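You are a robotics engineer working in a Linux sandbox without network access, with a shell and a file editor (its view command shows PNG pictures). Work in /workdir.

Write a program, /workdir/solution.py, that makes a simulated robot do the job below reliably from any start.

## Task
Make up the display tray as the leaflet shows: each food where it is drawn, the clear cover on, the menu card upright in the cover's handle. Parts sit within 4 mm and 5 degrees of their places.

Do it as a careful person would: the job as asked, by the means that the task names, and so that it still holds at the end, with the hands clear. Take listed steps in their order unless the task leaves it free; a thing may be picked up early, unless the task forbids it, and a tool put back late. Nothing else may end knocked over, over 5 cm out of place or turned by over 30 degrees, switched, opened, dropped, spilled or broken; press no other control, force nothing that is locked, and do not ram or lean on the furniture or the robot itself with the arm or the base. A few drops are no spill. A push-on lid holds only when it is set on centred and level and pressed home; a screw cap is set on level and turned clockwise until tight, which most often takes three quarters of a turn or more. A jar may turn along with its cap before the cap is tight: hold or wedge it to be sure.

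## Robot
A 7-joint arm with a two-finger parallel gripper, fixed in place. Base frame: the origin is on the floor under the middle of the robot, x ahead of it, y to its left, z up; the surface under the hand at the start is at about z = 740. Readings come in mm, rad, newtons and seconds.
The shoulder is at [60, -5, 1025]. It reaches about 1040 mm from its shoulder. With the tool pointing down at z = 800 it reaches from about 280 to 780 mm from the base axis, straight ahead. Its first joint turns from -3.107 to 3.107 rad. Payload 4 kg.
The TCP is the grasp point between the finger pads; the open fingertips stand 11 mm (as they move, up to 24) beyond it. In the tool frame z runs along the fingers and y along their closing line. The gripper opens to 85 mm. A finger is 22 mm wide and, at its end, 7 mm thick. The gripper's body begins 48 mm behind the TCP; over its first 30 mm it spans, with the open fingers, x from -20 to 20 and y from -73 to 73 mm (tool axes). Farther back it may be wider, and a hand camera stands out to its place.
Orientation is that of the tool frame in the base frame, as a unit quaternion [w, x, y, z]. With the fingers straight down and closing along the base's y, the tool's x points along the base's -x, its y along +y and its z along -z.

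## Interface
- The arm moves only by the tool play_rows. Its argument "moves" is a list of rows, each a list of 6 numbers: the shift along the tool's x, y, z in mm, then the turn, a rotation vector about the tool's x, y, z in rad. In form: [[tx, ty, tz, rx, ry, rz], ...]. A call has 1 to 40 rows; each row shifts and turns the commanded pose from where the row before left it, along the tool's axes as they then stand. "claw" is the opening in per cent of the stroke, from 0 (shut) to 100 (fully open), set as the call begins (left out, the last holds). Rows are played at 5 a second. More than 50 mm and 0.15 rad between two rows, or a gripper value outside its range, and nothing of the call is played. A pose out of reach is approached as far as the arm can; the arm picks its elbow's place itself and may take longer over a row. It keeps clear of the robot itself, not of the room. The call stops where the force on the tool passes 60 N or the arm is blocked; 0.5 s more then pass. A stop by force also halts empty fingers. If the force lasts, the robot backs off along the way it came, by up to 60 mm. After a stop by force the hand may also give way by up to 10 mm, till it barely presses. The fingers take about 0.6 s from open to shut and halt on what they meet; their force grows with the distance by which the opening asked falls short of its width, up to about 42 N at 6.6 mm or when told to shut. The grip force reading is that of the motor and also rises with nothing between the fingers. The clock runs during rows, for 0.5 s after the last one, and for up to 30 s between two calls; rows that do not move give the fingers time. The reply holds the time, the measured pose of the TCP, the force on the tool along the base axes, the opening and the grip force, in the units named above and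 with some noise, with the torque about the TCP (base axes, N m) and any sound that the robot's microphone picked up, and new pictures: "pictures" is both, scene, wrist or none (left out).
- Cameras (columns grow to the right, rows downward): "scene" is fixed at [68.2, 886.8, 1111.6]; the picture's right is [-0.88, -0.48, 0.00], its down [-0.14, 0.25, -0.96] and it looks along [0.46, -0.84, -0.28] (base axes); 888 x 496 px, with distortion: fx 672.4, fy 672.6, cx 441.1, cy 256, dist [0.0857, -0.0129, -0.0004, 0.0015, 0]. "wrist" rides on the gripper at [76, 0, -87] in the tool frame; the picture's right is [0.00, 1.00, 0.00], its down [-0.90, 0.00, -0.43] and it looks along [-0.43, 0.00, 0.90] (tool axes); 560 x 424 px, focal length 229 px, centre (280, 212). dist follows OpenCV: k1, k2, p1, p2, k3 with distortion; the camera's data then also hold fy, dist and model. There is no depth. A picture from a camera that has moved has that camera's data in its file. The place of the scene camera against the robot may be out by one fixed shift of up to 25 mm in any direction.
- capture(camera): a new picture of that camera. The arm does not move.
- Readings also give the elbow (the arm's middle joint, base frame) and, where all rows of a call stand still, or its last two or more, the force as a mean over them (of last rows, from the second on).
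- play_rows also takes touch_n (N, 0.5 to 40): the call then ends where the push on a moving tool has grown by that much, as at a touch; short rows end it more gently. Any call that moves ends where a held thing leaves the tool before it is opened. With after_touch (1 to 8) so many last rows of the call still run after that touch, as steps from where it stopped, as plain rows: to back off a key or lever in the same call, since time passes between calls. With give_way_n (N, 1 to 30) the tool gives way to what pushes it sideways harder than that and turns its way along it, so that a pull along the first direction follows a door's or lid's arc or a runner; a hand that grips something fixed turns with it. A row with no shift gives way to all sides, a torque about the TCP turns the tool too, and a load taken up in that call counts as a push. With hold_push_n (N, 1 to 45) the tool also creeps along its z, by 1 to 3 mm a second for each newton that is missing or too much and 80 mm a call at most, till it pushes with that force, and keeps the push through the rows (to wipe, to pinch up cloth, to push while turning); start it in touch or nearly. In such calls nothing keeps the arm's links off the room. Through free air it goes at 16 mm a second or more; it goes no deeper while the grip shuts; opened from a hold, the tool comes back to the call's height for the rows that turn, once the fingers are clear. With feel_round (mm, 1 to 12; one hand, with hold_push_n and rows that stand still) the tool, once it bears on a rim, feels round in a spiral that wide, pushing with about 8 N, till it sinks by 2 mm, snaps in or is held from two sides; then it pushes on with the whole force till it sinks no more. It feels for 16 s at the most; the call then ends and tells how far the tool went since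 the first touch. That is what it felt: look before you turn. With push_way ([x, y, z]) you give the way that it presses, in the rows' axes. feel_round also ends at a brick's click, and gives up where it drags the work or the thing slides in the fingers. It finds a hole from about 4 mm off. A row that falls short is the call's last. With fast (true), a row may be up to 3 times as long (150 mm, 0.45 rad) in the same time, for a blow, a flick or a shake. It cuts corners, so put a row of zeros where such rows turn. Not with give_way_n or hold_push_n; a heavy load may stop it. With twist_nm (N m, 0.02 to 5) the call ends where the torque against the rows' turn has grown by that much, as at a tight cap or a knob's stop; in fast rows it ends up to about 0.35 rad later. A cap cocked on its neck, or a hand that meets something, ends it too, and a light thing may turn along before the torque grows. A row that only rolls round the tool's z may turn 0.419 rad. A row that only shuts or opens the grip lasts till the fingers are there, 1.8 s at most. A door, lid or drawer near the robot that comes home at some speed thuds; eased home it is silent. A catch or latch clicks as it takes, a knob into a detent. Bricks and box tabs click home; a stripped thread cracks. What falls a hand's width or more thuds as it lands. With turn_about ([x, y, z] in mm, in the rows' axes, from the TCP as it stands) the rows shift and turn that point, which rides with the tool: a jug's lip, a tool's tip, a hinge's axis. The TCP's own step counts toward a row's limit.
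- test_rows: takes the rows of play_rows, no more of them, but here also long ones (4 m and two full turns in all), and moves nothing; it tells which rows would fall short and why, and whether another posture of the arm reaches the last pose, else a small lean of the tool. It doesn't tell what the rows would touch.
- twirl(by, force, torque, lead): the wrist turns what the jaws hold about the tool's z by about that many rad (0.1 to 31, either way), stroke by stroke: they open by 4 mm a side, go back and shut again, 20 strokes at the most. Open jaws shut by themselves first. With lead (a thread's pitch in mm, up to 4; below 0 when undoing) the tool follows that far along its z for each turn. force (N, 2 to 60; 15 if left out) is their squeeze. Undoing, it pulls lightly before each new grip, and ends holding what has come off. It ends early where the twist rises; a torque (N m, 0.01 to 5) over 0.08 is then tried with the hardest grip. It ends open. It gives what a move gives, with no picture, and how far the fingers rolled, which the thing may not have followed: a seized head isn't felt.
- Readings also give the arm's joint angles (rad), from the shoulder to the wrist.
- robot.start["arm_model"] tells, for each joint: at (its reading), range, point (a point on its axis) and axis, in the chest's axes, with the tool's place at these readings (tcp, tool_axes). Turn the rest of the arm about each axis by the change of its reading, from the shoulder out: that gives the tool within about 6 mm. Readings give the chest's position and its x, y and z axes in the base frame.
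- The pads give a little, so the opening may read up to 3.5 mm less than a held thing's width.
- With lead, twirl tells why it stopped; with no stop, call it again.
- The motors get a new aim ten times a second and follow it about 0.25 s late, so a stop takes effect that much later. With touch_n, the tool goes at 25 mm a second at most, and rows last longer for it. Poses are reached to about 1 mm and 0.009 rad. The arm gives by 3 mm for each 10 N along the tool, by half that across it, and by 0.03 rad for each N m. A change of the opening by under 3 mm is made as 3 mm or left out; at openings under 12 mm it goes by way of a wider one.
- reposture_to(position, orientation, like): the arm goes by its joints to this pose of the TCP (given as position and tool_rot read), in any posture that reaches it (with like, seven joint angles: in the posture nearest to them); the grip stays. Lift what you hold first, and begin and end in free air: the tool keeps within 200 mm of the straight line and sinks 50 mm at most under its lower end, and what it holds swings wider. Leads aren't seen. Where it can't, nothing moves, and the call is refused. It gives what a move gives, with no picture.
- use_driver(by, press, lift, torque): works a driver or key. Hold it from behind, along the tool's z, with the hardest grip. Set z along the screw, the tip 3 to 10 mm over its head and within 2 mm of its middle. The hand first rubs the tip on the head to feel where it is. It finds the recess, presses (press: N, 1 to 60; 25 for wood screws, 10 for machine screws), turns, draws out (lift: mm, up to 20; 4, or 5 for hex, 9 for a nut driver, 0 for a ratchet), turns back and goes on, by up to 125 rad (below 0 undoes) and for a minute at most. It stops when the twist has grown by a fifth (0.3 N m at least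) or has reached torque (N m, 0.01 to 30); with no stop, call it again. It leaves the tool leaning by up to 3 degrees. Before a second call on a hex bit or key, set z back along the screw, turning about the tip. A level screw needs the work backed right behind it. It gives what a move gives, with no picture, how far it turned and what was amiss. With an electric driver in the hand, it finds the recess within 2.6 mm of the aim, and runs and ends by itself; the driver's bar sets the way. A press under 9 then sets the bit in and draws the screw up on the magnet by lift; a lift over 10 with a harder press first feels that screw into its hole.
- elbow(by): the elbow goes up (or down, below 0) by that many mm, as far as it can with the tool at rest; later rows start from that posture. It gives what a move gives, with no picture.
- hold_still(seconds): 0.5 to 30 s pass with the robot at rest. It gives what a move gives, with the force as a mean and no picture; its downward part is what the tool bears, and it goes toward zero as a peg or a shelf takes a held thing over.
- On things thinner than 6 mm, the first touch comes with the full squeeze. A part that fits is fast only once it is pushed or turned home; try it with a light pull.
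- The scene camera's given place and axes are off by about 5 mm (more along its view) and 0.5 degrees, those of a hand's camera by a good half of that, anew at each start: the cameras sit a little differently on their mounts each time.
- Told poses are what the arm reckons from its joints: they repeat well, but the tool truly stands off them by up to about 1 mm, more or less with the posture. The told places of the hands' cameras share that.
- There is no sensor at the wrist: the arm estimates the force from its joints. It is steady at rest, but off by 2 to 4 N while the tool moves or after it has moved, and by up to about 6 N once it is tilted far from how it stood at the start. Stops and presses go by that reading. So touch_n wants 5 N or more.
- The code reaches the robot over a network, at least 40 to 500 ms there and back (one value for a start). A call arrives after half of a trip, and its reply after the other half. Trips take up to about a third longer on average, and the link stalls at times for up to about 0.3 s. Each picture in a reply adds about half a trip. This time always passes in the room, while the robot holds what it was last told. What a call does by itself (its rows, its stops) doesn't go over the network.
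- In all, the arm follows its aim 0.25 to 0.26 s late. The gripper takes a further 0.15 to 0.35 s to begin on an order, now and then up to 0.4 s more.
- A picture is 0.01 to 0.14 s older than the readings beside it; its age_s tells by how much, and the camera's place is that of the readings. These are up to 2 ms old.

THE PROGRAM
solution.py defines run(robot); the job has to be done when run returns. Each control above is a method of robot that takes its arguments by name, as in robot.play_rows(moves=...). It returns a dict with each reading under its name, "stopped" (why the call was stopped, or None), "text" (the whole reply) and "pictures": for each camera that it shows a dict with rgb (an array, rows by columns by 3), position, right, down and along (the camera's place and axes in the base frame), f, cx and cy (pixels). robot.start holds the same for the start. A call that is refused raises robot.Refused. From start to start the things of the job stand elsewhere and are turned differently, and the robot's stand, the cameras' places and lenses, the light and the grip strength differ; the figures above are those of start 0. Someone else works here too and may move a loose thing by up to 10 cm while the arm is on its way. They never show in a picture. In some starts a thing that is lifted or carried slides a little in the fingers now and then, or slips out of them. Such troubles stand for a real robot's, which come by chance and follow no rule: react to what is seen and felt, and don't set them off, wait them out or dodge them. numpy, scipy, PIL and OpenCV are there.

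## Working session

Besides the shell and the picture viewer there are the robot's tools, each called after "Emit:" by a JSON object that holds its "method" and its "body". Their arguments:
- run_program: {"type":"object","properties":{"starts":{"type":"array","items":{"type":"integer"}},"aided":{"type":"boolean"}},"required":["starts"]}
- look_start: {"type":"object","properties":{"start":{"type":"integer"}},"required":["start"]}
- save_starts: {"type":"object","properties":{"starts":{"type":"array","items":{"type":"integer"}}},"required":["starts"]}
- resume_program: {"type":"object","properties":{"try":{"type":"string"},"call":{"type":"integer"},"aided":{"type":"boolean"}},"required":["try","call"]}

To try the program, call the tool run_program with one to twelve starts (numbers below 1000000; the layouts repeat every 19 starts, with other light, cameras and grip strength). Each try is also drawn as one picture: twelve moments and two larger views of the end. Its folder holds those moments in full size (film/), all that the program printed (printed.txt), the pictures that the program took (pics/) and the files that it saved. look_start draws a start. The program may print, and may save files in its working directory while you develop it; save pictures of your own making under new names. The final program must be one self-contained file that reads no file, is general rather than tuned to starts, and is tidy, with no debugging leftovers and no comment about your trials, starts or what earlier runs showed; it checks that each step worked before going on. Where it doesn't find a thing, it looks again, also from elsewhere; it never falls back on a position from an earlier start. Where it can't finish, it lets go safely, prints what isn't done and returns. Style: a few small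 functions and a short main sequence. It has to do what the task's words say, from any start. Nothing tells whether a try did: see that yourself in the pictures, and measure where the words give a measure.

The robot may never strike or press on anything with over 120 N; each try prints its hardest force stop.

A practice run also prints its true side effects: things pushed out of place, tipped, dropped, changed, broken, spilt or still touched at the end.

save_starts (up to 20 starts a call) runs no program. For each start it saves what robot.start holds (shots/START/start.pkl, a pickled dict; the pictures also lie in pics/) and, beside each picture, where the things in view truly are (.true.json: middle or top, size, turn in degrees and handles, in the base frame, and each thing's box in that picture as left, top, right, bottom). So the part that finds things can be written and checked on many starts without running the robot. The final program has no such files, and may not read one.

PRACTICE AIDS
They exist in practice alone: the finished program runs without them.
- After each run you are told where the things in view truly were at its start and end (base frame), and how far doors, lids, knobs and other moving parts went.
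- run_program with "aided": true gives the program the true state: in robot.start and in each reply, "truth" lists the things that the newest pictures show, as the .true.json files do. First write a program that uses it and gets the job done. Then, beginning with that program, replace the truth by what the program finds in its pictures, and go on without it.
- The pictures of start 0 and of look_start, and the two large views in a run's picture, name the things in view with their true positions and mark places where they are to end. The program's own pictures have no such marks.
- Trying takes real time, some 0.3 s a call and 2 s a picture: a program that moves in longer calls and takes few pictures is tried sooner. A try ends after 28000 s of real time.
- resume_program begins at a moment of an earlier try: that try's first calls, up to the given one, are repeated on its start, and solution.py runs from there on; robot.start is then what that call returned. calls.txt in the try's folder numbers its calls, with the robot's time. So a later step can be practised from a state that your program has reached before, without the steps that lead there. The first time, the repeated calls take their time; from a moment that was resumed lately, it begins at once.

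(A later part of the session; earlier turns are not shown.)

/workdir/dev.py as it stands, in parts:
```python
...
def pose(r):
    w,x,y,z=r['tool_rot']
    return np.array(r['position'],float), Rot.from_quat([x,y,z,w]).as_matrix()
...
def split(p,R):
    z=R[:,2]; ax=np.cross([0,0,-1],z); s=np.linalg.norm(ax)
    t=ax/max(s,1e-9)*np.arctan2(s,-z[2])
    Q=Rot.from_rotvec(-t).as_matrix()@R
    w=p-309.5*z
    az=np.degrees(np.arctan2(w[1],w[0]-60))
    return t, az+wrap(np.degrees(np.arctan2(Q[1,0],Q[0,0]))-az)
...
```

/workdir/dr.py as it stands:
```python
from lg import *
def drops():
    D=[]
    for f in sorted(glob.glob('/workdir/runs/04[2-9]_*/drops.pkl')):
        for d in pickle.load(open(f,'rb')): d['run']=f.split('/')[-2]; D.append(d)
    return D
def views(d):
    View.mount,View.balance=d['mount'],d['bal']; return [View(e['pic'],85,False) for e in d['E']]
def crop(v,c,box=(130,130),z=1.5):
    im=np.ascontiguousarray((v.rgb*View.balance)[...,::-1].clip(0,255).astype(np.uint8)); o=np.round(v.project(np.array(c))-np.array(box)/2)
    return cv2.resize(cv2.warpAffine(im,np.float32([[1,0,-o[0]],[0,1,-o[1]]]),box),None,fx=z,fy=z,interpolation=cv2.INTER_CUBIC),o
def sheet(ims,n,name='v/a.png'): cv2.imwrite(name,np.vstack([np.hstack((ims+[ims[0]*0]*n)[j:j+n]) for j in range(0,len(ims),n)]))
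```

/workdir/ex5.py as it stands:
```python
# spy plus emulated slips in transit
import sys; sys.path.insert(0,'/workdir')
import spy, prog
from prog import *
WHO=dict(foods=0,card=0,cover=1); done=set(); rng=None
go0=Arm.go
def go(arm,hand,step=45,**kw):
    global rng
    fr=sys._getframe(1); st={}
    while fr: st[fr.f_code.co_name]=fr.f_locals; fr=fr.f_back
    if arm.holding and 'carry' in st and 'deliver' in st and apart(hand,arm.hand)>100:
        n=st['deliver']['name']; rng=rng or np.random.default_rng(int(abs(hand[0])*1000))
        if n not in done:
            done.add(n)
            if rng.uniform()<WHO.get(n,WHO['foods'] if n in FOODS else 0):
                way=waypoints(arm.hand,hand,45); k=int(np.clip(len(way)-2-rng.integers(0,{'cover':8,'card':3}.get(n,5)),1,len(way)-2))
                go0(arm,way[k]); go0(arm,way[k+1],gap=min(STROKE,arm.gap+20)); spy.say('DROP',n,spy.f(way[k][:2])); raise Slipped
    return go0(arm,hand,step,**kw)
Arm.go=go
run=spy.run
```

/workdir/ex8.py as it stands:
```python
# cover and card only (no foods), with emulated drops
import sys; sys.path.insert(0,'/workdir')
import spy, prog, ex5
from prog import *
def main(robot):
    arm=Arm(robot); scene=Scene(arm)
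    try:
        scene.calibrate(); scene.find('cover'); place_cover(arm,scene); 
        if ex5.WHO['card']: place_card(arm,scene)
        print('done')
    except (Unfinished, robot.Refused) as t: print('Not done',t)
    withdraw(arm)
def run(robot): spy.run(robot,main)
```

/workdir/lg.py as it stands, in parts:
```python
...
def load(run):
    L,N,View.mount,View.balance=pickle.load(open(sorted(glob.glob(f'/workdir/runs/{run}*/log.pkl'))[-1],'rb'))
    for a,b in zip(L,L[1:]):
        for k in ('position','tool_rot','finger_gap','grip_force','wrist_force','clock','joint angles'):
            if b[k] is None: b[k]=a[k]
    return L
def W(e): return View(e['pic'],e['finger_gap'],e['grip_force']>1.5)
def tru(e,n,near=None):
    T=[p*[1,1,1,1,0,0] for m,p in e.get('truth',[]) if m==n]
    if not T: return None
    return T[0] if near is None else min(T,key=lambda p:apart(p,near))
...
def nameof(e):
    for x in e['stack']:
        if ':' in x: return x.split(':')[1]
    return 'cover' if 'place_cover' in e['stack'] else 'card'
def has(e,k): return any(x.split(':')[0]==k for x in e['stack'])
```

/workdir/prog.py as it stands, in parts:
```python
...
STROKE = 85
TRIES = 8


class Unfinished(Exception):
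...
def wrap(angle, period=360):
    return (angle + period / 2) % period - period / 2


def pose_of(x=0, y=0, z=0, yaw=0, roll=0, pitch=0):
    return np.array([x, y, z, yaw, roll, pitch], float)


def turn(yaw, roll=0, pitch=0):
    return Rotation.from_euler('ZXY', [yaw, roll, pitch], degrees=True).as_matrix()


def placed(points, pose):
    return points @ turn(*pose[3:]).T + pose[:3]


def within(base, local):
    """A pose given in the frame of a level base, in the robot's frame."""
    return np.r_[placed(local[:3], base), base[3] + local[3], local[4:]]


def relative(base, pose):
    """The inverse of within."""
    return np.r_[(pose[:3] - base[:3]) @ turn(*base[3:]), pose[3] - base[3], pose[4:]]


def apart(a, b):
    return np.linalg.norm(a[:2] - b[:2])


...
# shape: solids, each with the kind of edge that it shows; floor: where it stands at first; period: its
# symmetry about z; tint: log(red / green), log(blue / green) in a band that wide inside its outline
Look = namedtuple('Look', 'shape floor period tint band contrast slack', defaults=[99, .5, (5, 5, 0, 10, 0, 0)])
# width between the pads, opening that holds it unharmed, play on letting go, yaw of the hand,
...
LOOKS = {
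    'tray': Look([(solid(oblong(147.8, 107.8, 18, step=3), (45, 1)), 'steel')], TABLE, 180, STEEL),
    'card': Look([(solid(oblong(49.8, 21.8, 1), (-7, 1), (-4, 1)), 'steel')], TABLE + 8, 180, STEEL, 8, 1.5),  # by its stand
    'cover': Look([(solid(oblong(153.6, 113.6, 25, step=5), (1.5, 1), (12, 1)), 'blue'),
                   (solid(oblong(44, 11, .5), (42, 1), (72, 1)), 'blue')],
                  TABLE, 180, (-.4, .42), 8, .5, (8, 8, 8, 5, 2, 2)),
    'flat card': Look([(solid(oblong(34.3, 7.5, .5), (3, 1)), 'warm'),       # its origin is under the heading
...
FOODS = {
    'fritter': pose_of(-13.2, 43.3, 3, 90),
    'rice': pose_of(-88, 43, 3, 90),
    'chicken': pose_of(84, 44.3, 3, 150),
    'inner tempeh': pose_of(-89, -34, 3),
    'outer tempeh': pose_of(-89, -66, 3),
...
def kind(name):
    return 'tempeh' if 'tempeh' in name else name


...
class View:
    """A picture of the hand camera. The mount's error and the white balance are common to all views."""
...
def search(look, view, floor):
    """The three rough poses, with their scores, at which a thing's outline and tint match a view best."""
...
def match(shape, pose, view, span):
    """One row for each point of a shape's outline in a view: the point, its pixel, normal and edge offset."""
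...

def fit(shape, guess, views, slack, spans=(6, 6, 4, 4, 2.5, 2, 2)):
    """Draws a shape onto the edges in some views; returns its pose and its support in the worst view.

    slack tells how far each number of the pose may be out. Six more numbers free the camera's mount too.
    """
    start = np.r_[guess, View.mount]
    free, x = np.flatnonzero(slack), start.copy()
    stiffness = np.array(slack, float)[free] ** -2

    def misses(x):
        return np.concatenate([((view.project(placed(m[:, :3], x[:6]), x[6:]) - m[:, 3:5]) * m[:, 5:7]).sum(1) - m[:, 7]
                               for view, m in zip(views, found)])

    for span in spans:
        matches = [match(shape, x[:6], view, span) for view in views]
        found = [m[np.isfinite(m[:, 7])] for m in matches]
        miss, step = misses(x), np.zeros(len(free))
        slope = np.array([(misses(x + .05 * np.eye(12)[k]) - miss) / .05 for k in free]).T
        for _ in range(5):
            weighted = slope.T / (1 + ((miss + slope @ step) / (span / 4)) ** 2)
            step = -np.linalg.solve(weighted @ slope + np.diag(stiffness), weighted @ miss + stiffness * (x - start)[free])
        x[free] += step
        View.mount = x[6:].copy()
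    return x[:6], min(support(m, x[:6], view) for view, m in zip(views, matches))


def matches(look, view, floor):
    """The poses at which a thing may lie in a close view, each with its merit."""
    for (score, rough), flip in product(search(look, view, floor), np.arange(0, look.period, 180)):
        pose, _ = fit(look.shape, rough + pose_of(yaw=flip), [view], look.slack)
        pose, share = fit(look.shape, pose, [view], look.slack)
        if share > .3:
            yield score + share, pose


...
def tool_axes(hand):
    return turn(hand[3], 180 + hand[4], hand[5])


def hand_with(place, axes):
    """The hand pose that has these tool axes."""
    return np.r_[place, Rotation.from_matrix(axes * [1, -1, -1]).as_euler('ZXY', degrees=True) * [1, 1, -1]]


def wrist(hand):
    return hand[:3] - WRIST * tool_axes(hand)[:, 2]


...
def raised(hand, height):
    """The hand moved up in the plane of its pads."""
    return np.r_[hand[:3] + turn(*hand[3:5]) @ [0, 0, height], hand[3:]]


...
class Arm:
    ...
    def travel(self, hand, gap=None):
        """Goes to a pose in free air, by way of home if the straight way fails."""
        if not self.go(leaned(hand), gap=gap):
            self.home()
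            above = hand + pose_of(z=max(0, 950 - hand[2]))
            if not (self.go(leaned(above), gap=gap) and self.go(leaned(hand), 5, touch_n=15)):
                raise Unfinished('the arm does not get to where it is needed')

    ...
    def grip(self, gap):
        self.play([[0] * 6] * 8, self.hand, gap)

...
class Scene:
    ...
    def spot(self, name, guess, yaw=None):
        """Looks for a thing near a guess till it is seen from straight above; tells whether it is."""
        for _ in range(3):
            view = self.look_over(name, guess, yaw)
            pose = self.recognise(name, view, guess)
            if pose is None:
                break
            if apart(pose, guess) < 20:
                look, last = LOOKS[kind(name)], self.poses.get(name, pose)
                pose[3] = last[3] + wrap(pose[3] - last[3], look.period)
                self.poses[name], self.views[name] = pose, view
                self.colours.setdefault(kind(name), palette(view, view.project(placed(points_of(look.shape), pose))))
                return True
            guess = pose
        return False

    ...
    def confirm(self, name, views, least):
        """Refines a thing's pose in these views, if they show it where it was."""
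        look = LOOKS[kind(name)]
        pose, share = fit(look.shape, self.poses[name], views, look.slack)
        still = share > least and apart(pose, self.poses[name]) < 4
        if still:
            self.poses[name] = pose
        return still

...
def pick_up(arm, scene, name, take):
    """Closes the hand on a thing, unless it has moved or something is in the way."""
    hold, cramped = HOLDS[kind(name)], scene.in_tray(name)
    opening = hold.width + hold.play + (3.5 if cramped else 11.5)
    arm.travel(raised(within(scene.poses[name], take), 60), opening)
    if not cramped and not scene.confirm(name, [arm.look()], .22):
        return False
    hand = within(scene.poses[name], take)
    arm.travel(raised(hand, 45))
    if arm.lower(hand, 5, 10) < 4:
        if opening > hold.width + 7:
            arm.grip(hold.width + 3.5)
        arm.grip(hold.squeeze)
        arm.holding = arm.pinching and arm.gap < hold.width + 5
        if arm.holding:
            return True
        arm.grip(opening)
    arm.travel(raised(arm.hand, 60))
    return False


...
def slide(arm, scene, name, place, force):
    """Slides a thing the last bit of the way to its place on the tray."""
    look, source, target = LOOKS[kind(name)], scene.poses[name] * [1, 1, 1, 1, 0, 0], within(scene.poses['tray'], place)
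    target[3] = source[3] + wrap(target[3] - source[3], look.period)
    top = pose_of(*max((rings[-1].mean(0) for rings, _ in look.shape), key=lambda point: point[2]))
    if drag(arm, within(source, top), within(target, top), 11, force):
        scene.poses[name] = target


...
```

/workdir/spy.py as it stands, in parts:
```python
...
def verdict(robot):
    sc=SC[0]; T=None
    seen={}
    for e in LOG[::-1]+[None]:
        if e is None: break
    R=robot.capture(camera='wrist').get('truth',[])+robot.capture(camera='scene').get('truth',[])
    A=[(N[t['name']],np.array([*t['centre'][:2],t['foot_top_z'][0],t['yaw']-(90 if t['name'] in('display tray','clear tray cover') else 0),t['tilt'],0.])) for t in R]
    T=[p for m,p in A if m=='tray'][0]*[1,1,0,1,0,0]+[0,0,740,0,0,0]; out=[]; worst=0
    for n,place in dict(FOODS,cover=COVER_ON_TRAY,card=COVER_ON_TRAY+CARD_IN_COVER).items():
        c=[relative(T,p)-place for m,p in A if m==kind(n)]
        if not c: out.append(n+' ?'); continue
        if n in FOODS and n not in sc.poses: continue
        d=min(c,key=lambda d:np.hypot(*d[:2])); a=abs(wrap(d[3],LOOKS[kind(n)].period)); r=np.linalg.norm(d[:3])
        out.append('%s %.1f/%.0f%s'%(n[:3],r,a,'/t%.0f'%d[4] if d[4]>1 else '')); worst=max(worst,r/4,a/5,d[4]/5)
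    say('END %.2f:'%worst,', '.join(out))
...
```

```bash
cd /workdir && cat > t39.py <<'E'
from dr import *
import time
look=LOOKS['cover']; ims=[]
for s in (7,8,9,10,11,12):
    L=load(f'051_start{s}_' if 0 else f'051_start{s}')
    for i,e in enumerate(L,1):
        if 'pic' in e and has(e,'spot') and has(e,'place_cover') and nameof(e)=='cover':
            t=[q for m,q in e['truth'] if m=='cover'][0]
            if t[4]<5: continue
            v=W(e); t0=time.time(); old=[(round(m,2),round(apart(p,t))) for m,p in matches(look,v,740)]; o=[]
            for sc,rough in search(look,v,765)[:2]:
                for tilt in (pose_of(roll=12),pose_of(roll=-12),pose_of(pitch=10),pose_of(pitch=-10)):
                    p,_=fit(look.shape,rough+tilt,[v],(15,15,15,5,5,5),(14,10,6,4)); p,sh=fit(look.shape,p,[v],look.slack)
                    o.append((round(sh,2),round(sc,2),round(apart(p,t)),round(p[2]-740),round(np.hypot(*p[4:])),round(wrap(p[3]-t[3],180))))
            print(s,i,int(t[4]),old,sorted(o)[::-1][:3],'%.1fs'%(time.time()-t0))
            if len(ims)<4 and s in(7,12): ims.append(np.ascontiguousarray((v.rgb*View.balance)[:300,:,::-1].clip(0,255).astype(np.uint8)))
sheet(ims,2,'tmp.png')
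E
python3 t39.py | sed 's/np.float64//g'
```

```text
7 36 12 [] [((0.89), 0.73, 7, 33, 12, 0), ((0.89), 0.73, 7, 33, 12, 0), ((0.88), 0.73, 7, 33, 12, 0)] 3.6s
7 38 12 [((1.11), 9)] [((0.9), 0.7, 7, 33, 12, 0), ((0.9), 0.7, 7, 33, 12, 0), ((0.9), 0.7, 7, 33, 12, 0)] 3.6s
7 52 12 [((1.14), 9)] [((0.92), 0.7, 7, 33, 12, 0), ((0.92), 0.7, 7, 33, 12, 0), ((0.92), 0.7, 7, 33, 12, 0)] 3.6s
7 54 12 [] [((0.86), 0.76, 8, 33, 12, 0), ((0.85), 0.76, 8, 33, 12, 0), ((0.85), 0.76, 8, 33, 12, 0)] 3.5s
7 68 12 [((1.15), 9)] [((0.93), 0.74, 7, 33, 12, 0), ((0.92), 0.74, 7, 33, 12, 0), ((0.92), 0.74, 7, 33, 12, 0)] 3.6s
8 36 11 [((0.99), 31)] [((0.95), 0.46, 10, 28, 11, 1), ((0.95), 0.46, 10, 28, 11, 1), ((0.48), 0.46, 15, 36, 13, 0)] 3.6s
8 38 11 [((1.15), 12)] [((0.96), 1.0, 8, 28, 11, 1), ((0.96), 1.0, 8, 28, 11, 1), ((0.96), 1.0, 8, 28, 11, 1)] 3.6s
8 52 11 [((1.17), 12)] [((0.96), 0.94, 8, 28, 11, 1), ((0.96), 0.94, 8, 28, 11, 1), ((0.96), 0.94, 8, 28, 11, 1)] 3.6s
8 66 11 [((1.76), 9)] [((0.96), 0.96, 9, 27, 11, 1), ((0.96), 0.96, 9, 27, 11, 1), ((0.96), 0.96, 9, 27, 11, 1)] 3.4s
9 36 12 [((0.98), 7)] [((0.9), 0.47, 8, 23, 11, 0), ((0.89), 0.47, 8, 23, 11, 0), ((0.89), 0.47, 8, 23, 11, 0)] 3.6s
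9 38 12 [((1.37), 12)] [((0.89), 0.88, 8, 23, 12, 0), ((0.89), 0.88, 8, 23, 12, 0), ((0.89), 0.88, 8, 23, 12, 0)] 3.6s
9 40 12 [((1.38), 12)] [((0.92), 0.85, 8, 23, 12, 0), ((0.91), 0.85, 8, 23, 12, 0), ((0.91), 0.85, 8, 23, 12, 0)] 3.5s
10 37 10 [((1.01), 6)] [((0.89), 0.35, 6, 30, 10, -1), ((0.89), 0.35, 6, 30, 10, -1), ((0.85), 0.35, 6, 30, 10, -1)] 3.4s
10 39 10 [] [((0.87), 0.84, 5, 29, 10, 0), ((0.87), 0.84, 5, 29, 10, 0), ((0.87), 0.84, 5, 29, 10, 0)] 3.7s
10 53 10 [] [((0.89), 0.87, 5, 29, 10, 0), ((0.89), 0.87, 5, 29, 10, 0), ((0.89), 0.87, 5, 29, 10, 0)] 3.6s
10 55 10 [((1.45), 8)] [((0.12), 0.41, 204, 16, 10, -20), ((0.1), 0.41, 216, 31, 22, -20), ((0.08), 0.41, 205, 12, 9, -18)] 3.6s
10 57 10 [] [((0.91), 0.92, 6, 29, 10, 0), ((0.9), 0.92, 6, 29, 10, 0), ((0.9), 0.92, 6, 29, 10, 0)] 3.6s
11 36 9 [] [((0.84), 0.62, 6, 25, 9, 0), ((0.84), 0.62, 6, 25, 9, 0), ((0.84), 0.62, 6, 25, 9, 0)] 3.5s
11 38 9 [] [((0.86), 0.88, 5, 25, 9, 0), ((0.86), 0.88, 5, 25, 9, 0), ((0.86), 0.88, 5, 25, 9, 0)] 3.4s
11 52 9 [] [((0.91), 0.93, 5, 25, 9, 0), ((0.91), 0.93, 5, 25, 9, 0), ((0.91), 0.93, 5, 25, 9, 0)] 3.5s
11 70 9 [((1.65), 5)] [((0.92), 0.92, 5, 25, 9, 0), ((0.92), 0.92, 5, 25, 9, 0), ((0.91), 0.92, 5, 25, 9, 0)] 3.6s
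12 37 13 [] [((0.96), 0.61, 7, 38, 13, 0), ((0.96), 0.61, 7, 38, 13, 0), ((0.96), 0.61, 7, 38, 13, 0)] 3.6s
12 39 13 [] [((0.97), 0.75, 7, 37, 13, 0), ((0.97), 0.75, 7, 37, 13, 0), ((0.3), 0.75, 10, 31, 9, 1)] 3.6s
12 53 13 [] [((0.91), 0.78, 7, 37, 13, 0), ((0.91), 0.78, 7, 37, 13, 0), ((0.91), 0.78, 7, 37, 13, 0)] 3.7s
12 67 13 [] [((0.9), 0.79, 7, 38, 13, 0), ((0.9), 0.79, 7, 38, 13, 0), ((0.31), 0.79, 10, 33, 9, 1)] 3.8s
```

View /workdir/tmp.png

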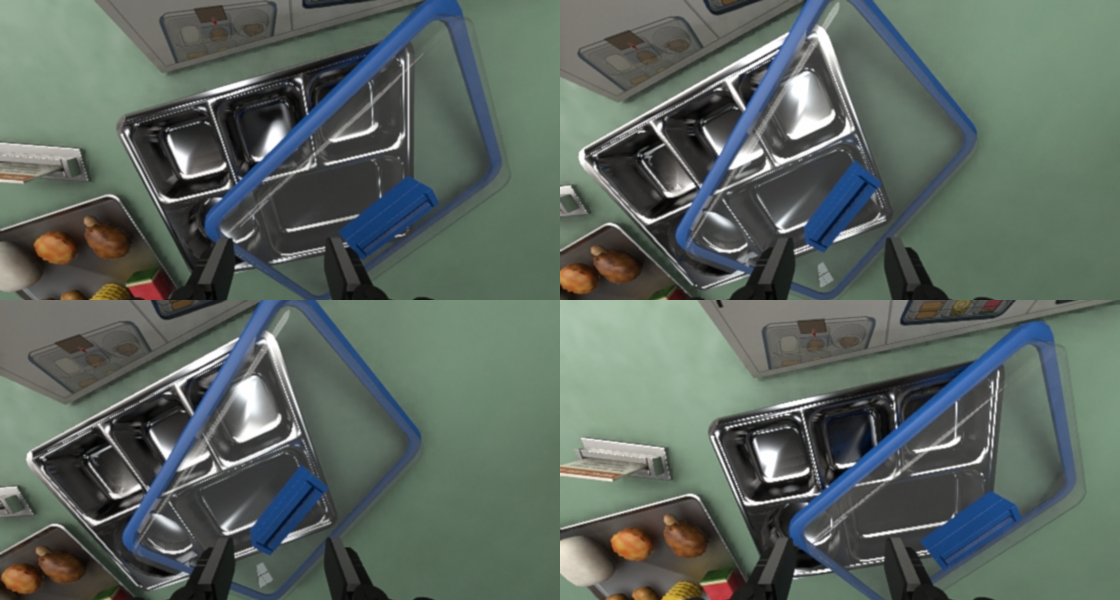

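```bash
cd /workdir && cat > t39.py <<'E'
from dr import *
import time
look=LOOKS['cover']
for s in (7,8,9,10,11,12):
    L=load(f'051_start{s}'); out=[]
    for i,e in enumerate(L,1):
        if 'pic' in e and has(e,'spot') and not has(e,'calibrate') and any(x in('find:cover','spot:cover') for x in e['stack']):
            t=[q for m,q in e['truth'] if m=='cover'][0]
            v=W(e); o=[]
            for sc,rough in search(look,v,740 if t[4]>5 else t[2]):
                p,_=fit(look.shape,rough,[v],(15,15,15,5,5,5),(18,18,14,10,6,4)); p,sh=fit(look.shape,p,[v],look.slack)
                o.append((round(sh+sc,2),round(sh,2),round(apart(p,t),1),round(np.hypot(*p[4:]),1)))
            out.append((int(t[4]),max(o)))
    print(s,out)
E
python3 t39.py | sed 's/np.float64//g;s/[(),]//g'
```

```text
7 [0 1.9 0.98 1.8 0.1 12 1.68 0.9 7.0 12.2 12 1.7 0.92 6.9 12.1 12 0.85 0.14 37.9 18.9 12 1.74 0.92 7.0 12.2]
8 [0 2.0 0.93 2.0 0.2 11 1.74 0.96 8.0 10.5 11 1.75 0.96 8.4 10.8 11 1.76 0.96 8.7 10.7 0 1.99 0.96 1.7 0.1]
9 [0 2.03 0.88 0.7 0.1 12 1.67 0.89 7.6 11.9 12 1.79 0.93 7.5 12.0 0 1.84 0.88 0.4 0.3]
10 [0 1.86 0.88 1.1 0.7 10 1.62 0.87 5.4 9.6 10 1.71 0.89 5.4 9.6 10 1.41 0.83 7.8 10.2 10 1.74 0.9 5.5 9.6 0 2.0 0.93 0.2 0.1 0 1.99 0.94 0.3 0.0]
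11 [0 2.12 0.98 0.3 0.1 9 1.56 0.86 5.2 9.2 9 1.66 0.91 5.3 9.2 9 1.65 0.92 5.1 9.2 0 1.92 0.93 0.4 0.1 0 1.92 0.91 0.9 0.1]
12 [0 1.87 0.94 1.2 0.1 13 1.72 0.97 7.0 13.1 13 1.69 0.91 6.7 13.1 13 1.67 0.9 6.9 13.1]
```

```bash
cd /workdir && python3 - <<'E'
s=open('prog.py').read()
def rep(a,b,n=1):
    global s
    assert s.count(a)==n,(s.count(a),a)
    s=s.replace(a,b)
rep('''# symmetry about z; tint: log(red / green), log(blue / green) in a band that wide inside its outline
Look = namedtuple('Look', 'shape floor period tint band contrast slack', defaults=[99, .5, (5, 5, 0, 10, 0, 0)])''',
'''# symmetry about z; tint: log(red / green), log(blue / green) in a band that wide inside its outline;
# slack: how far its pose may be out in a fit, and loose: how many times further in the first one
Look = namedtuple('Look', 'shape floor period tint band contrast slack loose', defaults=[99, .5, (5, 5, 0, 10, 0, 0), 1])''')
rep("8, .5, (8, 8, 8, 5, 2, 2)),","8, .5, (8, 8, 8, 5, 2, 2), 3),")
rep("def fit(shape, guess, views, slack, spans=(6, 6, 4, 4, 2.5, 2, 2)):","def fit(shape, guess, views, slack, spans=SPANS):")
rep("TRIES = 8\n","TRIES = 8\nSPANS = (6, 6, 4, 4, 2.5, 2, 2)      # how many pixels far edges are sought in each round of a fit\n")
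rep("        pose, _ = fit(look.shape, rough + pose_of(yaw=flip), [view], look.slack)\n",
    "        slack, spans = np.multiply(look.slack, look.loose), np.multiply(SPANS, look.loose)\n        pose, _ = fit(look.shape, rough + pose_of(yaw=flip), [view], slack, spans)\n")
rep('''def wrist(hand):''','''def hand_on(pose, grip):
    """A hand pose given in the frame of a thing, which may be tilted, in the robot's frame."""
    return hand_with(placed(grip[:3], pose), turn(*pose[3:]) @ tool_axes(grip))


def wrist(hand):''')
rep("    arm.travel(raised(within(scene.poses[name], take), 60), opening)","    arm.travel(raised(hand_on(scene.poses[name], take), 60), opening)")
rep("    hand = within(scene.poses[name], take)\n","    hand = hand_on(scene.poses[name], take)\n")
rep("        matches = [match(shape, x[:6], view, span) for view in views]\n        found = [m[np.isfinite(m[:, 7])] for m in matches]","        outlines = [match(shape, x[:6], view, span) for view in views]\n        found = [m[np.isfinite(m[:, 7])] for m in outlines]")
rep("for view, m in zip(views, matches))","for view, m in zip(views, outlines))")
open('prog.py','w').write(s)
s=open('spy.py').read()
s=s.replace("        if n in FOODS and n not in sc.poses: continue\n","        if n not in sc.poses: continue\n")
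open('spy.py','w').write(s)
E
sed -i 's/^WHO=.*; done/WHO=dict(foods=0,card=1,cover=1); done/' ex5.py; python3 -c "import prog"
```

```text
(no output)
```

Emit:
{"method": "run_program", "body": {"starts": [7,12,3,13,14], "aided": true}}

```text
start 7: the program ran to its end; ended at 145 s after 69 calls; force stops 0; side effects: none; picture: runs/052_start7/film.png
truly, at the start (base frame, mm): display tray middle [681.0, -112.0, 763.0], turned -176.0 degrees; rice block middle [622.0, 304.0, 763.0], turned 7.0 degrees; vegetable fritter middle [635.0, 223.0, 755.0], turned -63.0 degrees; fried chicken piece middle [641.0, 142.0, 759.0], turned 14.0 degrees; tempeh finger middle [516.0, 311.0, 753.0], turned 5.0 degrees; tempeh finger middle [525.0, 257.0, 753.0], turned 10.0 degrees; corn round middle [531.0, 194.0, 761.0], turned -83.0 degrees; watermelon block middle [542.0, 122.0, 757.0], turned -87.0 degrees; clear tray cover middle [569.0, -470.0, 776.0], turned 93.0 degrees; menu card middle [750.0, 177.0, 778.0], turned -105.0 degrees; portion pan middle [580.0, 220.0, 746.0], turned -83.0 degrees
truly, at the end (base frame, mm): display tray middle [681.0, -111.0, 763.0], turned -176.0 degrees; rice block middle [622.0, 304.0, 763.0], turned 7.0 degrees; vegetable fritter middle [635.0, 223.0, 755.0], turned -63.0 degrees; fried chicken piece middle [641.0, 142.0, 759.0], turned 14.0 degrees; tempeh finger middle [516.0, 311.0, 753.0], turned 5.0 degrees; tempeh finger middle [525.0, 257.0, 753.0], turned 10.0 degrees; corn round middle [531.0, 194.0, 761.0], turned -83.0 degrees; watermelon block middle [542.0, 122.0, 757.0], turned -87.0 degrees; clear tray cover middle [611.0, -256.0, 798.0], turned 49.0 degrees; menu card middle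 [750.0, 177.0, 778.0], turned -105.0 degrees; leaflet middle [919.0, -214.0, 873.0], turned -88.0 degrees
32 DROP cover (625 -292)
36 move failed cover 50.4
40 find cover (0.5 6.9 22.4 -0.1) tilt 11
42 unconfirmed cover
42 move failed cover 50.4
44 find cover (0.3 6.9 22.3 -0.1) tilt 11
46 unconfirmed cover
46 move failed cover 50.4
48 find cover (0.4 6.5 22.4 -0.1) tilt 11
50 unconfirmed cover
50 move failed cover 50.4
52 find cover (0.5 6.9 22.3 -0.1) tilt 11
54 unconfirmed cover
54 move failed cover 50.4
56 find cover (0.8 6.8 22.3 -0.1) tilt 11
58 unconfirmed cover
58 move failed cover 50.4
60 find cover (0.3 6.9 22.2 -0.1) tilt 11
62 unconfirmed cover
62 move failed cover 50.4
64 find cover (0.4 6.6 22.3 -0.1) tilt 11
66 unconfirmed cover
66 move failed cover 50.4
Not done the cover does not sit on the tray
67 END 41.30: cov 165.2/45/t11

start 12: the program ran to its end; ended at 792 s after 384 calls; force stops 0; side effects: none; picture: runs/052_start12/film.png
truly, at the start (base frame, mm): display tray middle [526.0, 45.0, 763.0], turned -101.0 degrees; rice block middle [541.0, 474.0, 763.0], turned 18.0 degrees; vegetable fritter middle [570.0, 398.0, 755.0], turned -52.0 degrees; fried chicken piece middle [591.0, 319.0, 759.0], turned 25.0 degrees; tempeh finger middle [436.0, 460.0, 753.0], turned 16.0 degrees; tempeh finger middle [455.0, 410.0, 753.0], turned 21.0 degrees; corn round middle [473.0, 348.0, 761.0], turned -72.0 degrees; watermelon block middle [497.0, 281.0, 757.0], turned -76.0 degrees; clear tray cover middle [629.0, -380.0, 776.0], turned 61.0 degrees; menu card middle [742.0, 265.0, 778.0], turned -109.0 degrees
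truly, at the end (base frame, mm): display tray middle [525.0, 43.0, 763.0], turned -101.0 degrees; rice block middle [541.0, 474.0, 763.0], turned 18.0 degrees; vegetable fritter middle [570.0, 398.0, 755.0], turned -52.0 degrees; fried chicken piece middle [591.0, 319.0, 759.0], turned 25.0 degrees; tempeh finger middle [436.0, 460.0, 753.0], turned 16.0 degrees; tempeh finger middle [455.0, 410.0, 753.0], turned 21.0 degrees; corn round middle [473.0, 348.0, 761.0], turned -72.0 degrees; watermelon block middle [497.0, 281.0, 757.0], turned -76.0 degrees; clear tray cover middle [527.0, 40.0, 813.0], turned 79.0 degrees; menu card middle [527.0, 42.0, 865.0], turned -11.0 degrees; portion pan middle [516.0, 384.0, 746.0], turned -72.0 degrees; card stand middle [745.0, 264.0, 751.0], turned -19.0 degrees
33 DROP cover (537 1)
37 move failed cover 50.4
41 find cover (-3.6 6.0 40.7 0.3) tilt 13
71 DROP card (575 94)
75 move failed card 31.0
81 card None true (55.7 43.4 -18.0 90.0)
87 grip (60 0 0) w70 laid (0 0) room 52
124 pinch True dz -2.0 69.8 2.1
125 ! main ['go', 'lay_out:flat card', 'raise_card'] 1: the held thing left the tool; the commande [] (590 75 833) 72.7
134 card None true (56.5 44.6 -18.0 90.0)
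140 grip (240 0 0) w70 laid (0 -0) room 50
177 pinch True dz -2.7 70.6 2.4
187 card None true (56.7 43.6 -18.0 90.0)
193 grip (240 0 0) w70 laid (0 -0) room 53
232 pinch True dz 0.2 69.8 18.4
258 pinch False dz 119.2 46.4 0.1
264 card None true (52.1 -367.8 -95.0 90.0)
272 grip (240 0 0) w60 laid (0 -0) room 1015
308 pinch True dz -1.9 60.1 2.1
347 pinch True dz -1.3 69.8 18.3
355 blocked
369 card (0.5 -0.1 0.2 -4.3) true (-0.6 -2.2 0.0 5.0)
381 card (-0.3 0.4 0.3 3.0) true (-0.4 2.0 0.0 3.0)
done
382 END 0.90: cov 3.6/0, car 2.2/0/t3

start 3: the program ran to its end; ended at 398 s after 201 calls; force stops 0; side effects: none; picture: runs/052_start3/film.png
truly, at the start (base frame, mm): display tray middle [595.0, -70.0, 763.0], turned -95.0 degrees; rice block middle [571.0, 429.0, 763.0], turned 1.0 degrees; vegetable fritter middle [576.0, 347.0, 755.0], turned -69.0 degrees; fried chicken piece middle [574.0, 266.0, 759.0], turned 8.0 degrees; tempeh finger middle [467.0, 446.0, 753.0], turned -1.0 degrees; tempeh finger middle [470.0, 393.0, 753.0], turned 4.0 degrees; corn round middle [469.0, 328.0, 761.0], turned -89.0 degrees; watermelon block middle [473.0, 257.0, 757.0], turned -93.0 degrees; clear tray cover middle [640.0, -391.0, 776.0], turned 98.0 degrees; menu card middle [783.0, 185.0, 778.0], turned -88.0 degrees
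truly, at the end (base frame, mm): display tray middle [595.0, -68.0, 763.0], turned -95.0 degrees; rice block middle [571.0, 429.0, 763.0], turned 1.0 degrees; vegetable fritter middle [576.0, 347.0, 755.0], turned -69.0 degrees; fried chicken piece middle [574.0, 266.0, 759.0], turned 8.0 degrees; tempeh finger middle [467.0, 446.0, 753.0], turned -1.0 degrees; tempeh finger middle [470.0, 393.0, 753.0], turned 4.0 degrees; corn round middle [469.0, 328.0, 761.0], turned -89.0 degrees; watermelon block middle [473.0, 257.0, 757.0], turned -93.0 degrees; clear tray cover middle [596.0, -66.0, 813.0], turned 85.0 degrees; menu card middle [597.0, -66.0, 865.0], turned -5.0 degrees; card stand middle [785.0, 185.0, 751.0], turned 2.0 degrees; portion pan middle [521.0, 350.0, 746.0], turned -89.0 degrees; leaflet middle [929.0, -10.0, 873.0], turned -90.0 degrees
32 DROP cover (623 -270)
36 move failed cover 50.4
38 no cover at (618 -230)
50 survey 480
52 find cover (-1.0 7.9 29.0 0.4) tilt 12
82 DROP card (625 -30)
86 move failed card 30.8
92 card None true (52.9 60.8 -18.0 90.0)
98 grip (10 0 0) w60 laid (-0 -0) room 31
135 pinch True dz 0.5 59.9 3.0
170 pinch True dz -0.0 70.0 2.5
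186 card (0.6 0.9 0.2 5.1) true (-1.2 1.9 0.0 5.0)
198 card (-0.8 0.1 0.1 1.0) true (1.0 0.1 0.0 1.0)
done
199 END 0.71: cov 2.2/0, car 2.8/0

start 13: the program ran to its end; ended at 341 s after 178 calls; force stops 0; side effects: none; picture: runs/052_start13/film.png
truly, at the start (base frame, mm): display tray middle [591.0, -105.0, 763.0], turned -74.0 degrees; rice block middle [666.0, 320.0, 763.0], turned -21.0 degrees; vegetable fritter middle [641.0, 242.0, 755.0], turned -91.0 degrees; fried chicken piece middle [607.0, 168.0, 759.0], turned -14.0 degrees; tempeh finger middle [577.0, 376.0, 753.0], turned -23.0 degrees; tempeh finger middle [559.0, 324.0, 753.0], turned -18.0 degrees; corn round middle [534.0, 265.0, 761.0], turned -111.0 degrees; watermelon block middle [510.0, 197.0, 757.0], turned -115.0 degrees; clear tray cover middle [589.0, -456.0, 776.0], turned 57.0 degrees; menu card middle [787.0, 170.0, 778.0], turned -72.0 degrees; portion pan middle [590.0, 265.0, 746.0], turned -111.0 degrees
truly, at the end (base frame, mm): display tray middle [591.0, -104.0, 763.0], turned -74.0 degrees; rice block middle [666.0, 320.0, 763.0], turned -21.0 degrees; vegetable fritter middle [641.0, 242.0, 755.0], turned -91.0 degrees; fried chicken piece middle [607.0, 168.0, 759.0], turned -14.0 degrees; tempeh finger middle [577.0, 376.0, 753.0], turned -23.0 degrees; tempeh finger middle [559.0, 324.0, 753.0], turned -18.0 degrees; corn round middle [534.0, 265.0, 761.0], turned -111.0 degrees; watermelon block middle [510.0, 197.0, 757.0], turned -115.0 degrees; clear tray cover middle [593.0, -103.0, 813.0], turned 106.0 degrees; menu card middle [592.0, -102.0, 865.0], turned 16.0 degrees; portion pan middle [590.0, 265.0, 746.0], turned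 -111.0 degrees; card stand middle [791.0, 172.0, 751.0], turned 18.0 degrees
32 DROP cover (591 -193)
36 move failed cover 49.5
40 find cover (3.8 5.1 31.9 -0.5) tilt 11
70 DROP card (619 -66)
74 move failed card 30.9
80 card None true (41.8 66.0 -18.0 90.0)
86 grip (120 0 0) w63 laid (0 -0) room 76
122 pinch True dz -1.0 60.9 3.0
159 pinch True dz -2.2 69.9 16.8
175 card (0.4 0.1 0.3 1.9) true (-0.7 1.2 0.0 2.0)
done
176 END 0.56: cov 2.2/0, car 2.2/0/t2

start 14: the program ran to its end; ended at 365 s after 188 calls; force stops 0; side effects: none; picture: runs/052_start14/film.png
truly, at the start (base frame, mm): display tray middle [596.0, -171.0, 763.0], turned -12.0 degrees; rice block middle [621.0, 228.0, 763.0], turned -4.0 degrees; vegetable fritter middle [619.0, 147.0, 755.0], turned -74.0 degrees; fried chicken piece middle [610.0, 66.0, 759.0], turned 3.0 degrees; tempeh finger middle [518.0, 255.0, 753.0], turned -6.0 degrees; tempeh finger middle [517.0, 201.0, 753.0], turned -1.0 degrees; corn round middle [511.0, 137.0, 761.0], turned -94.0 degrees; watermelon block middle [508.0, 65.0, 757.0], turned -98.0 degrees; clear tray cover middle [541.0, -599.0, 776.0], turned -44.0 degrees; menu card middle [811.0, 71.0, 778.0], turned -108.0 degrees
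truly, at the end (base frame, mm): display tray middle [596.0, -170.0, 763.0], turned -12.0 degrees; rice block middle [621.0, 228.0, 763.0], turned -4.0 degrees; vegetable fritter middle [619.0, 147.0, 755.0], turned -74.0 degrees; fried chicken piece middle [610.0, 66.0, 759.0], turned 3.0 degrees; tempeh finger middle [518.0, 255.0, 753.0], turned -6.0 degrees; tempeh finger middle [517.0, 201.0, 753.0], turned -1.0 degrees; corn round middle [511.0, 137.0, 761.0], turned -94.0 degrees; watermelon block middle [508.0, 65.0, 757.0], turned -98.0 degrees; clear tray cover middle [599.0, -169.0, 813.0], turned -12.0 degrees; menu card middle [598.0, -169.0, 865.0], turned 78.0 degrees; leaflet middle [885.0, -229.0, 873.0], turned -88.0 degrees; card stand middle [816.0, 69.0, 751.0], turned -19.0 degrees; portion pan middle [564.0, 154.0, 746.0], turned -94.0 degrees
32 DROP cover (556 -422)
36 move failed cover 50.8
38 find cover (-2.8 -2.9 31.9 -0.1) tilt 10
68 DROP card (676 -82)
72 move failed card 30.7
78 card None true (-82.7 28.4 -18.0 90.0)
82 grip (280 0 0) w67 laid (0 -0) room 31
120 pinch True dz -2.2 62.3 3.8
157 pinch True dz 0.1 70.1 18.3
173 card (-1.1 -1.0 0.3 -5.1) true (-1.4 1.7 0.0 5.0)
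185 card (0.5 -0.9 0.1 1.1) true (0.2 -1.0 0.0 2.0)
done
186 END 0.79: cov 3.2/0, car 2.2/0/t2
```

```bash
cd /workdir && cat solution.py && cat > t40.py <<'E'
from dr import *
look=LOOKS['cover']
L=load('052_start7'); e=L[41]; v=W(e); P=L[40]['poses']['cover']
p,sh=fit(look.shape,P,[v],look.slack); print(sh,np.round(p-P,1))
im=np.ascontiguousarray((v.rgb*View.balance)[:340,:,::-1].clip(0,255).astype(np.uint8)); im=cv2.resize(im,None,fx=1.6,fy=1.6)
for r in match(look.shape,p,v,2): cv2.circle(im,tuple(np.int32(r[3:5]*1.6)),2,(0,255,0) if abs(r[7])<1.5 else (0,0,255),-1)
cv2.imwrite('tmp.png',im)
import glob
f=lambda x:' '.join('%4.1f'%a for a in x)
for q in sorted(glob.glob('runs/0[3-5][0-9]*/log.pkl')):
    pth=q.split('/')[1]
    try: L=load(pth)
    except Exception: continue
    c=[i for i,e in enumerate(L[:-1]) if 'pic' in e and has(e,'spot') and 'poses' in e and 'truth' in e and (has(e,'place_cover') or has(e,'find_card_on_cover')) and 'flat' not in str(e['stack'])]
    for i in c[-1:]:
        e=L[i]; v=W(e); P=L[i+1]['poses']; T,C=tru(e,'tray'),tru(e,'cover')
        if T is None or C is None or apart(T,C)>10: continue
        T[3]=P['tray'][3]+wrap(T[3]-P['tray'][3],180)
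        true=relative(T,C)[:2]; old=relative(P['tray'],P['cover'])[:2]
        t1,s1=fit(WELLS,P['tray'],[v],(5,5,0,3,0,0)); t2,s2=fit(LOOKS['tray'].shape,P['tray'],[v],(5,5,0,3,0,0))
        print(pth[:3]+pth[9:],'true',f(true),'| old',f(old-true),'| wells %.2f'%s1,f(relative(t1,P['cover'])[:2]-true),'| rim %.2f'%s2,f(relative(t2,P['cover'])[:2]-true))
E
python3 t40.py | cut -c1-120
```

```text
import sys; sys.path.insert(0,'/workdir')
from ex8 import run
0.029701602398691247 [-0.8 -1.4  2.8  6.3  0.9 -0.4]
03322 true  0.0  0.0 | old -1.6 -0.8 | wells 0.26  3.1 -2.2 | rim 0.18 -9.0 -7.5
03336 true -0.2  1.0 | old  0.9 -0.6 | wells 0.56  1.6  0.0 | rim 0.12 11.6 -3.4
03340 true  1.0 -1.0 | old -0.2 -0.8 | wells 0.31 -1.6 -0.7 | rim 0.36  7.6 -7.9
03436 true -0.2  1.0 | old -0.1 -0.2 | wells 0.54 -0.3  0.0 | rim 0.36 10.7  6.8
03442 true  0.0  0.0 | old  0.2  0.1 | wells 0.49 -0.3 -0.5 | rim 0.14 11.3 -7.4
03443 true  0.9 -1.1 | old -0.1  0.4 | wells 0.23  2.8 -1.7 | rim 0.18 -10.1 -6.5
03444 true  1.1 -0.9 | old  0.3 -0.3 | wells 0.40  1.3 -1.0 | rim 0.31 -10.0 -7.2
03445 true  1.0 -0.1 | old  0.4 -0.9 | wells 0.38  2.3  0.1 | rim 0.36  7.1 -9.5
03446 true -0.8  1.8 | old  1.3 -1.7 | wells 0.45 -1.3  1.8 | rim 0.35 11.1  6.4
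03447 true -0.0 -1.0 | old  0.2  0.5 | wells 0.46 -0.9  2.7 | rim 0.19 11.9 -6.9
03448 true  2.0  0.1 | old -1.4 -0.2 | wells 0.30  0.7  2.3 | rim 0.37  5.9 -9.4
03550 true -1.2  0.8 | old  0.2  0.1 | wells 0.39  1.9  1.2 | rim 0.33 -8.0  6.5
03551 true  1.0 -0.3 | old -0.4  0.3 | wells 0.27  1.3  0.7 | rim 0.37 -10.2  8.2
03552 true -1.5 -2.4 | old -0.4  2.7 | wells 0.27  1.3 -0.5 | rim 0.33 -6.4 11.2
03553 true  1.0  0.1 | old -0.2 -0.5 | wells 0.51 -0.4  0.5 | rim 0.19  8.0 -7.8
03554 true -1.0  1.0 | old -0.1  0.5 | wells 0.29  1.0 -0.2 | rim 0.38 -6.9  8.0
03555 true  1.0  0.2 | old  0.2 -0.4 | wells 0.58  0.0 -0.8 | rim 0.20  9.0 -7.6
03557 true  1.4  0.0 | old  0.3 -0.1 | wells 0.38  2.5 -1.0 | rim 0.39  5.7  8.5
03558 true -2.0 -0.1 | old  0.7 -0.6 | wells 0.26  2.2  0.3 | rim 0.27 -8.5 -7.4
03559 true  1.0  2.0 | old  0.2 -0.7 | wells 0.32 -1.2 -1.0 | rim 0.42  7.6  4.3
03560 true -1.1  0.9 | old  0.8  0.5 | wells 0.43  2.1  0.4 | rim 0.30 -7.7  6.5
04365 true -1.1 -2.6 | old -20.0 -4.9 | wells 0.17 -17.8 -2.5 | rim 0.04 -20.6 -4.6
04765 true  0.9  0.4 | old -0.0  0.4 | wells 0.34 -1.0  1.1 | rim 0.37  7.8  7.8
0481 true -1.0 -0.0 | old  0.2 -0.0 | wells 0.31  1.6 -0.9 | rim 0.14 -5.3  0.4
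0482 true  2.0 -0.0 | old -0.7 -0.3 | wells 0.43 -1.4 -0.2 | rim 0.39  7.1 -8.8
0491 true  2.0  1.1 | old -1.1  0.6 | wells 0.18  0.4 -3.4 | rim 0.42  7.2  6.6
0503 true  0.1 -1.0 | old  0.5  0.1 | wells 0.33  1.8  1.2 | rim 0.22 -9.1 -6.5
0504 true  0.0  0.0 | old -0.1 -0.1 | wells 0.44 -0.6 -0.2 | rim 0.46  9.2  7.5
0505 true  1.1  0.9 | old -0.5 -0.3 | wells 0.29  0.9  0.8 | rim 0.22 -10.4  6.6
0506 true -2.0 -0.1 | old -1.8 -0.3 | wells 0.38  1.1 -0.9 | rim 0.33 -7.5 -8.0
05110 true  0.9  1.1 | old  1.1 -1.6 | wells 0.27  0.6  1.8 | rim 0.35  7.3 -10.4
05111 true -1.2  0.7 | old  1.7 -0.7 | wells 0.33 -0.0  2.0 | rim 0.34  9.5 -9.8
0518 true -1.7  1.5 | old  0.6 -0.0 | wells 0.43  0.4 -1.5 | rim 0.36 11.1  6.9
0519 true  0.0  1.0 | old  0.0 -0.7 | wells 0.23 -2.1 -4.8 | rim 0.37  8.6  6.6
05212 true -2.5  2.6 | old -0.1  1.1 | wells 0.45  2.0  3.0 | rim 0.33 -6.2  4.6
05213 true -2.2 -0.4 | old  0.8  0.4 | wells 0.28  1.8  2.8 | rim 0.15 -4.8  2.5
05214 true -1.6  2.7 | old  0.2 -0.1 | wells 0.29  1.5 -0.4 | rim 0.33 -6.5  6.3
0523 true -0.8 -2.1 | old  0.2 -2.0 | wells 0.28  3.9 -2.1 | rim 0.22 -7.7 -5.5
```

View /workdir/tmp.png

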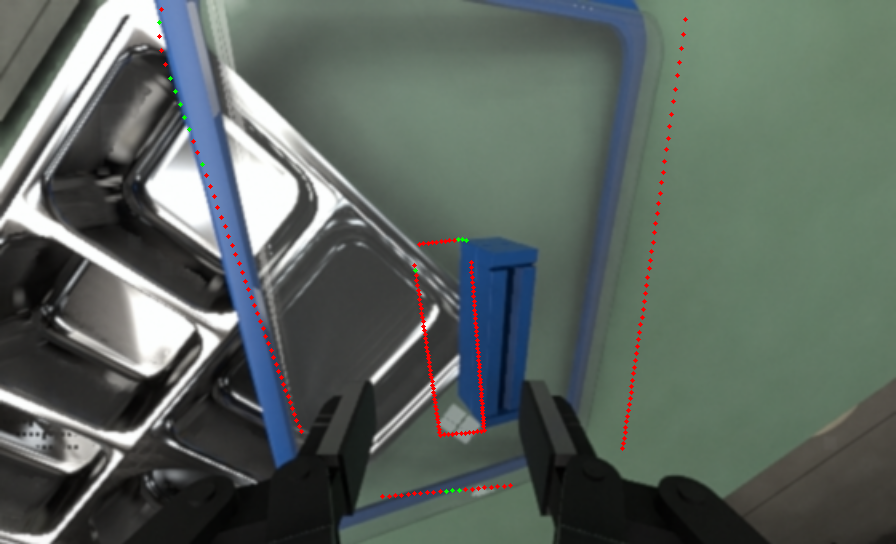

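```bash
cd /workdir && python3 - <<'E'
s=open('prog.py').read()
def rep(a,b,n=1):
    global s
    assert s.count(a)==n,(s.count(a),a)
    s=s.replace(a,b)
rep('''                look, last = LOOKS[kind(name)], self.poses.get(name, pose)
                pose[3] = last[3] + wrap(pose[3] - last[3], look.period)
                self.poses[name], self.views[name] = pose, view
''','''                look = LOOKS[kind(name)]
                self.poses[name], self.views[name] = turned_like(pose, self.poses.get(name, pose), look.period), view
''')
rep('''def apart(a, b):''','''def turned_like(pose, other, period):
    """The pose of a symmetric thing, told with the yaw that is nearest to another pose's."""
    yaw = other[3] + wrap(pose[3] - other[3], period)
    return np.r_[pose[:3], yaw, pose[4:] @ turn(yaw - pose[3])[:2, :2]]


def apart(a, b):''')
rep('''    look, source, target = LOOKS[kind(name)], scene.poses[name] * [1, 1, 1, 1, 0, 0], within(scene.poses['tray'], place)
    target[3] = source[3] + wrap(target[3] - source[3], look.period)
''','''    look, source = LOOKS[kind(name)], scene.poses[name] * [1, 1, 1, 1, 0, 0]
    target = turned_like(within(scene.poses['tray'], place), source, look.period)
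''')
open('prog.py','w').write(s)
E
python3 -c "import prog"; sed -i 's/^WHO=.*; done/WHO=dict(foods=0,card=0,cover=1); done/' ex5.py
```

```text
(no output)
```

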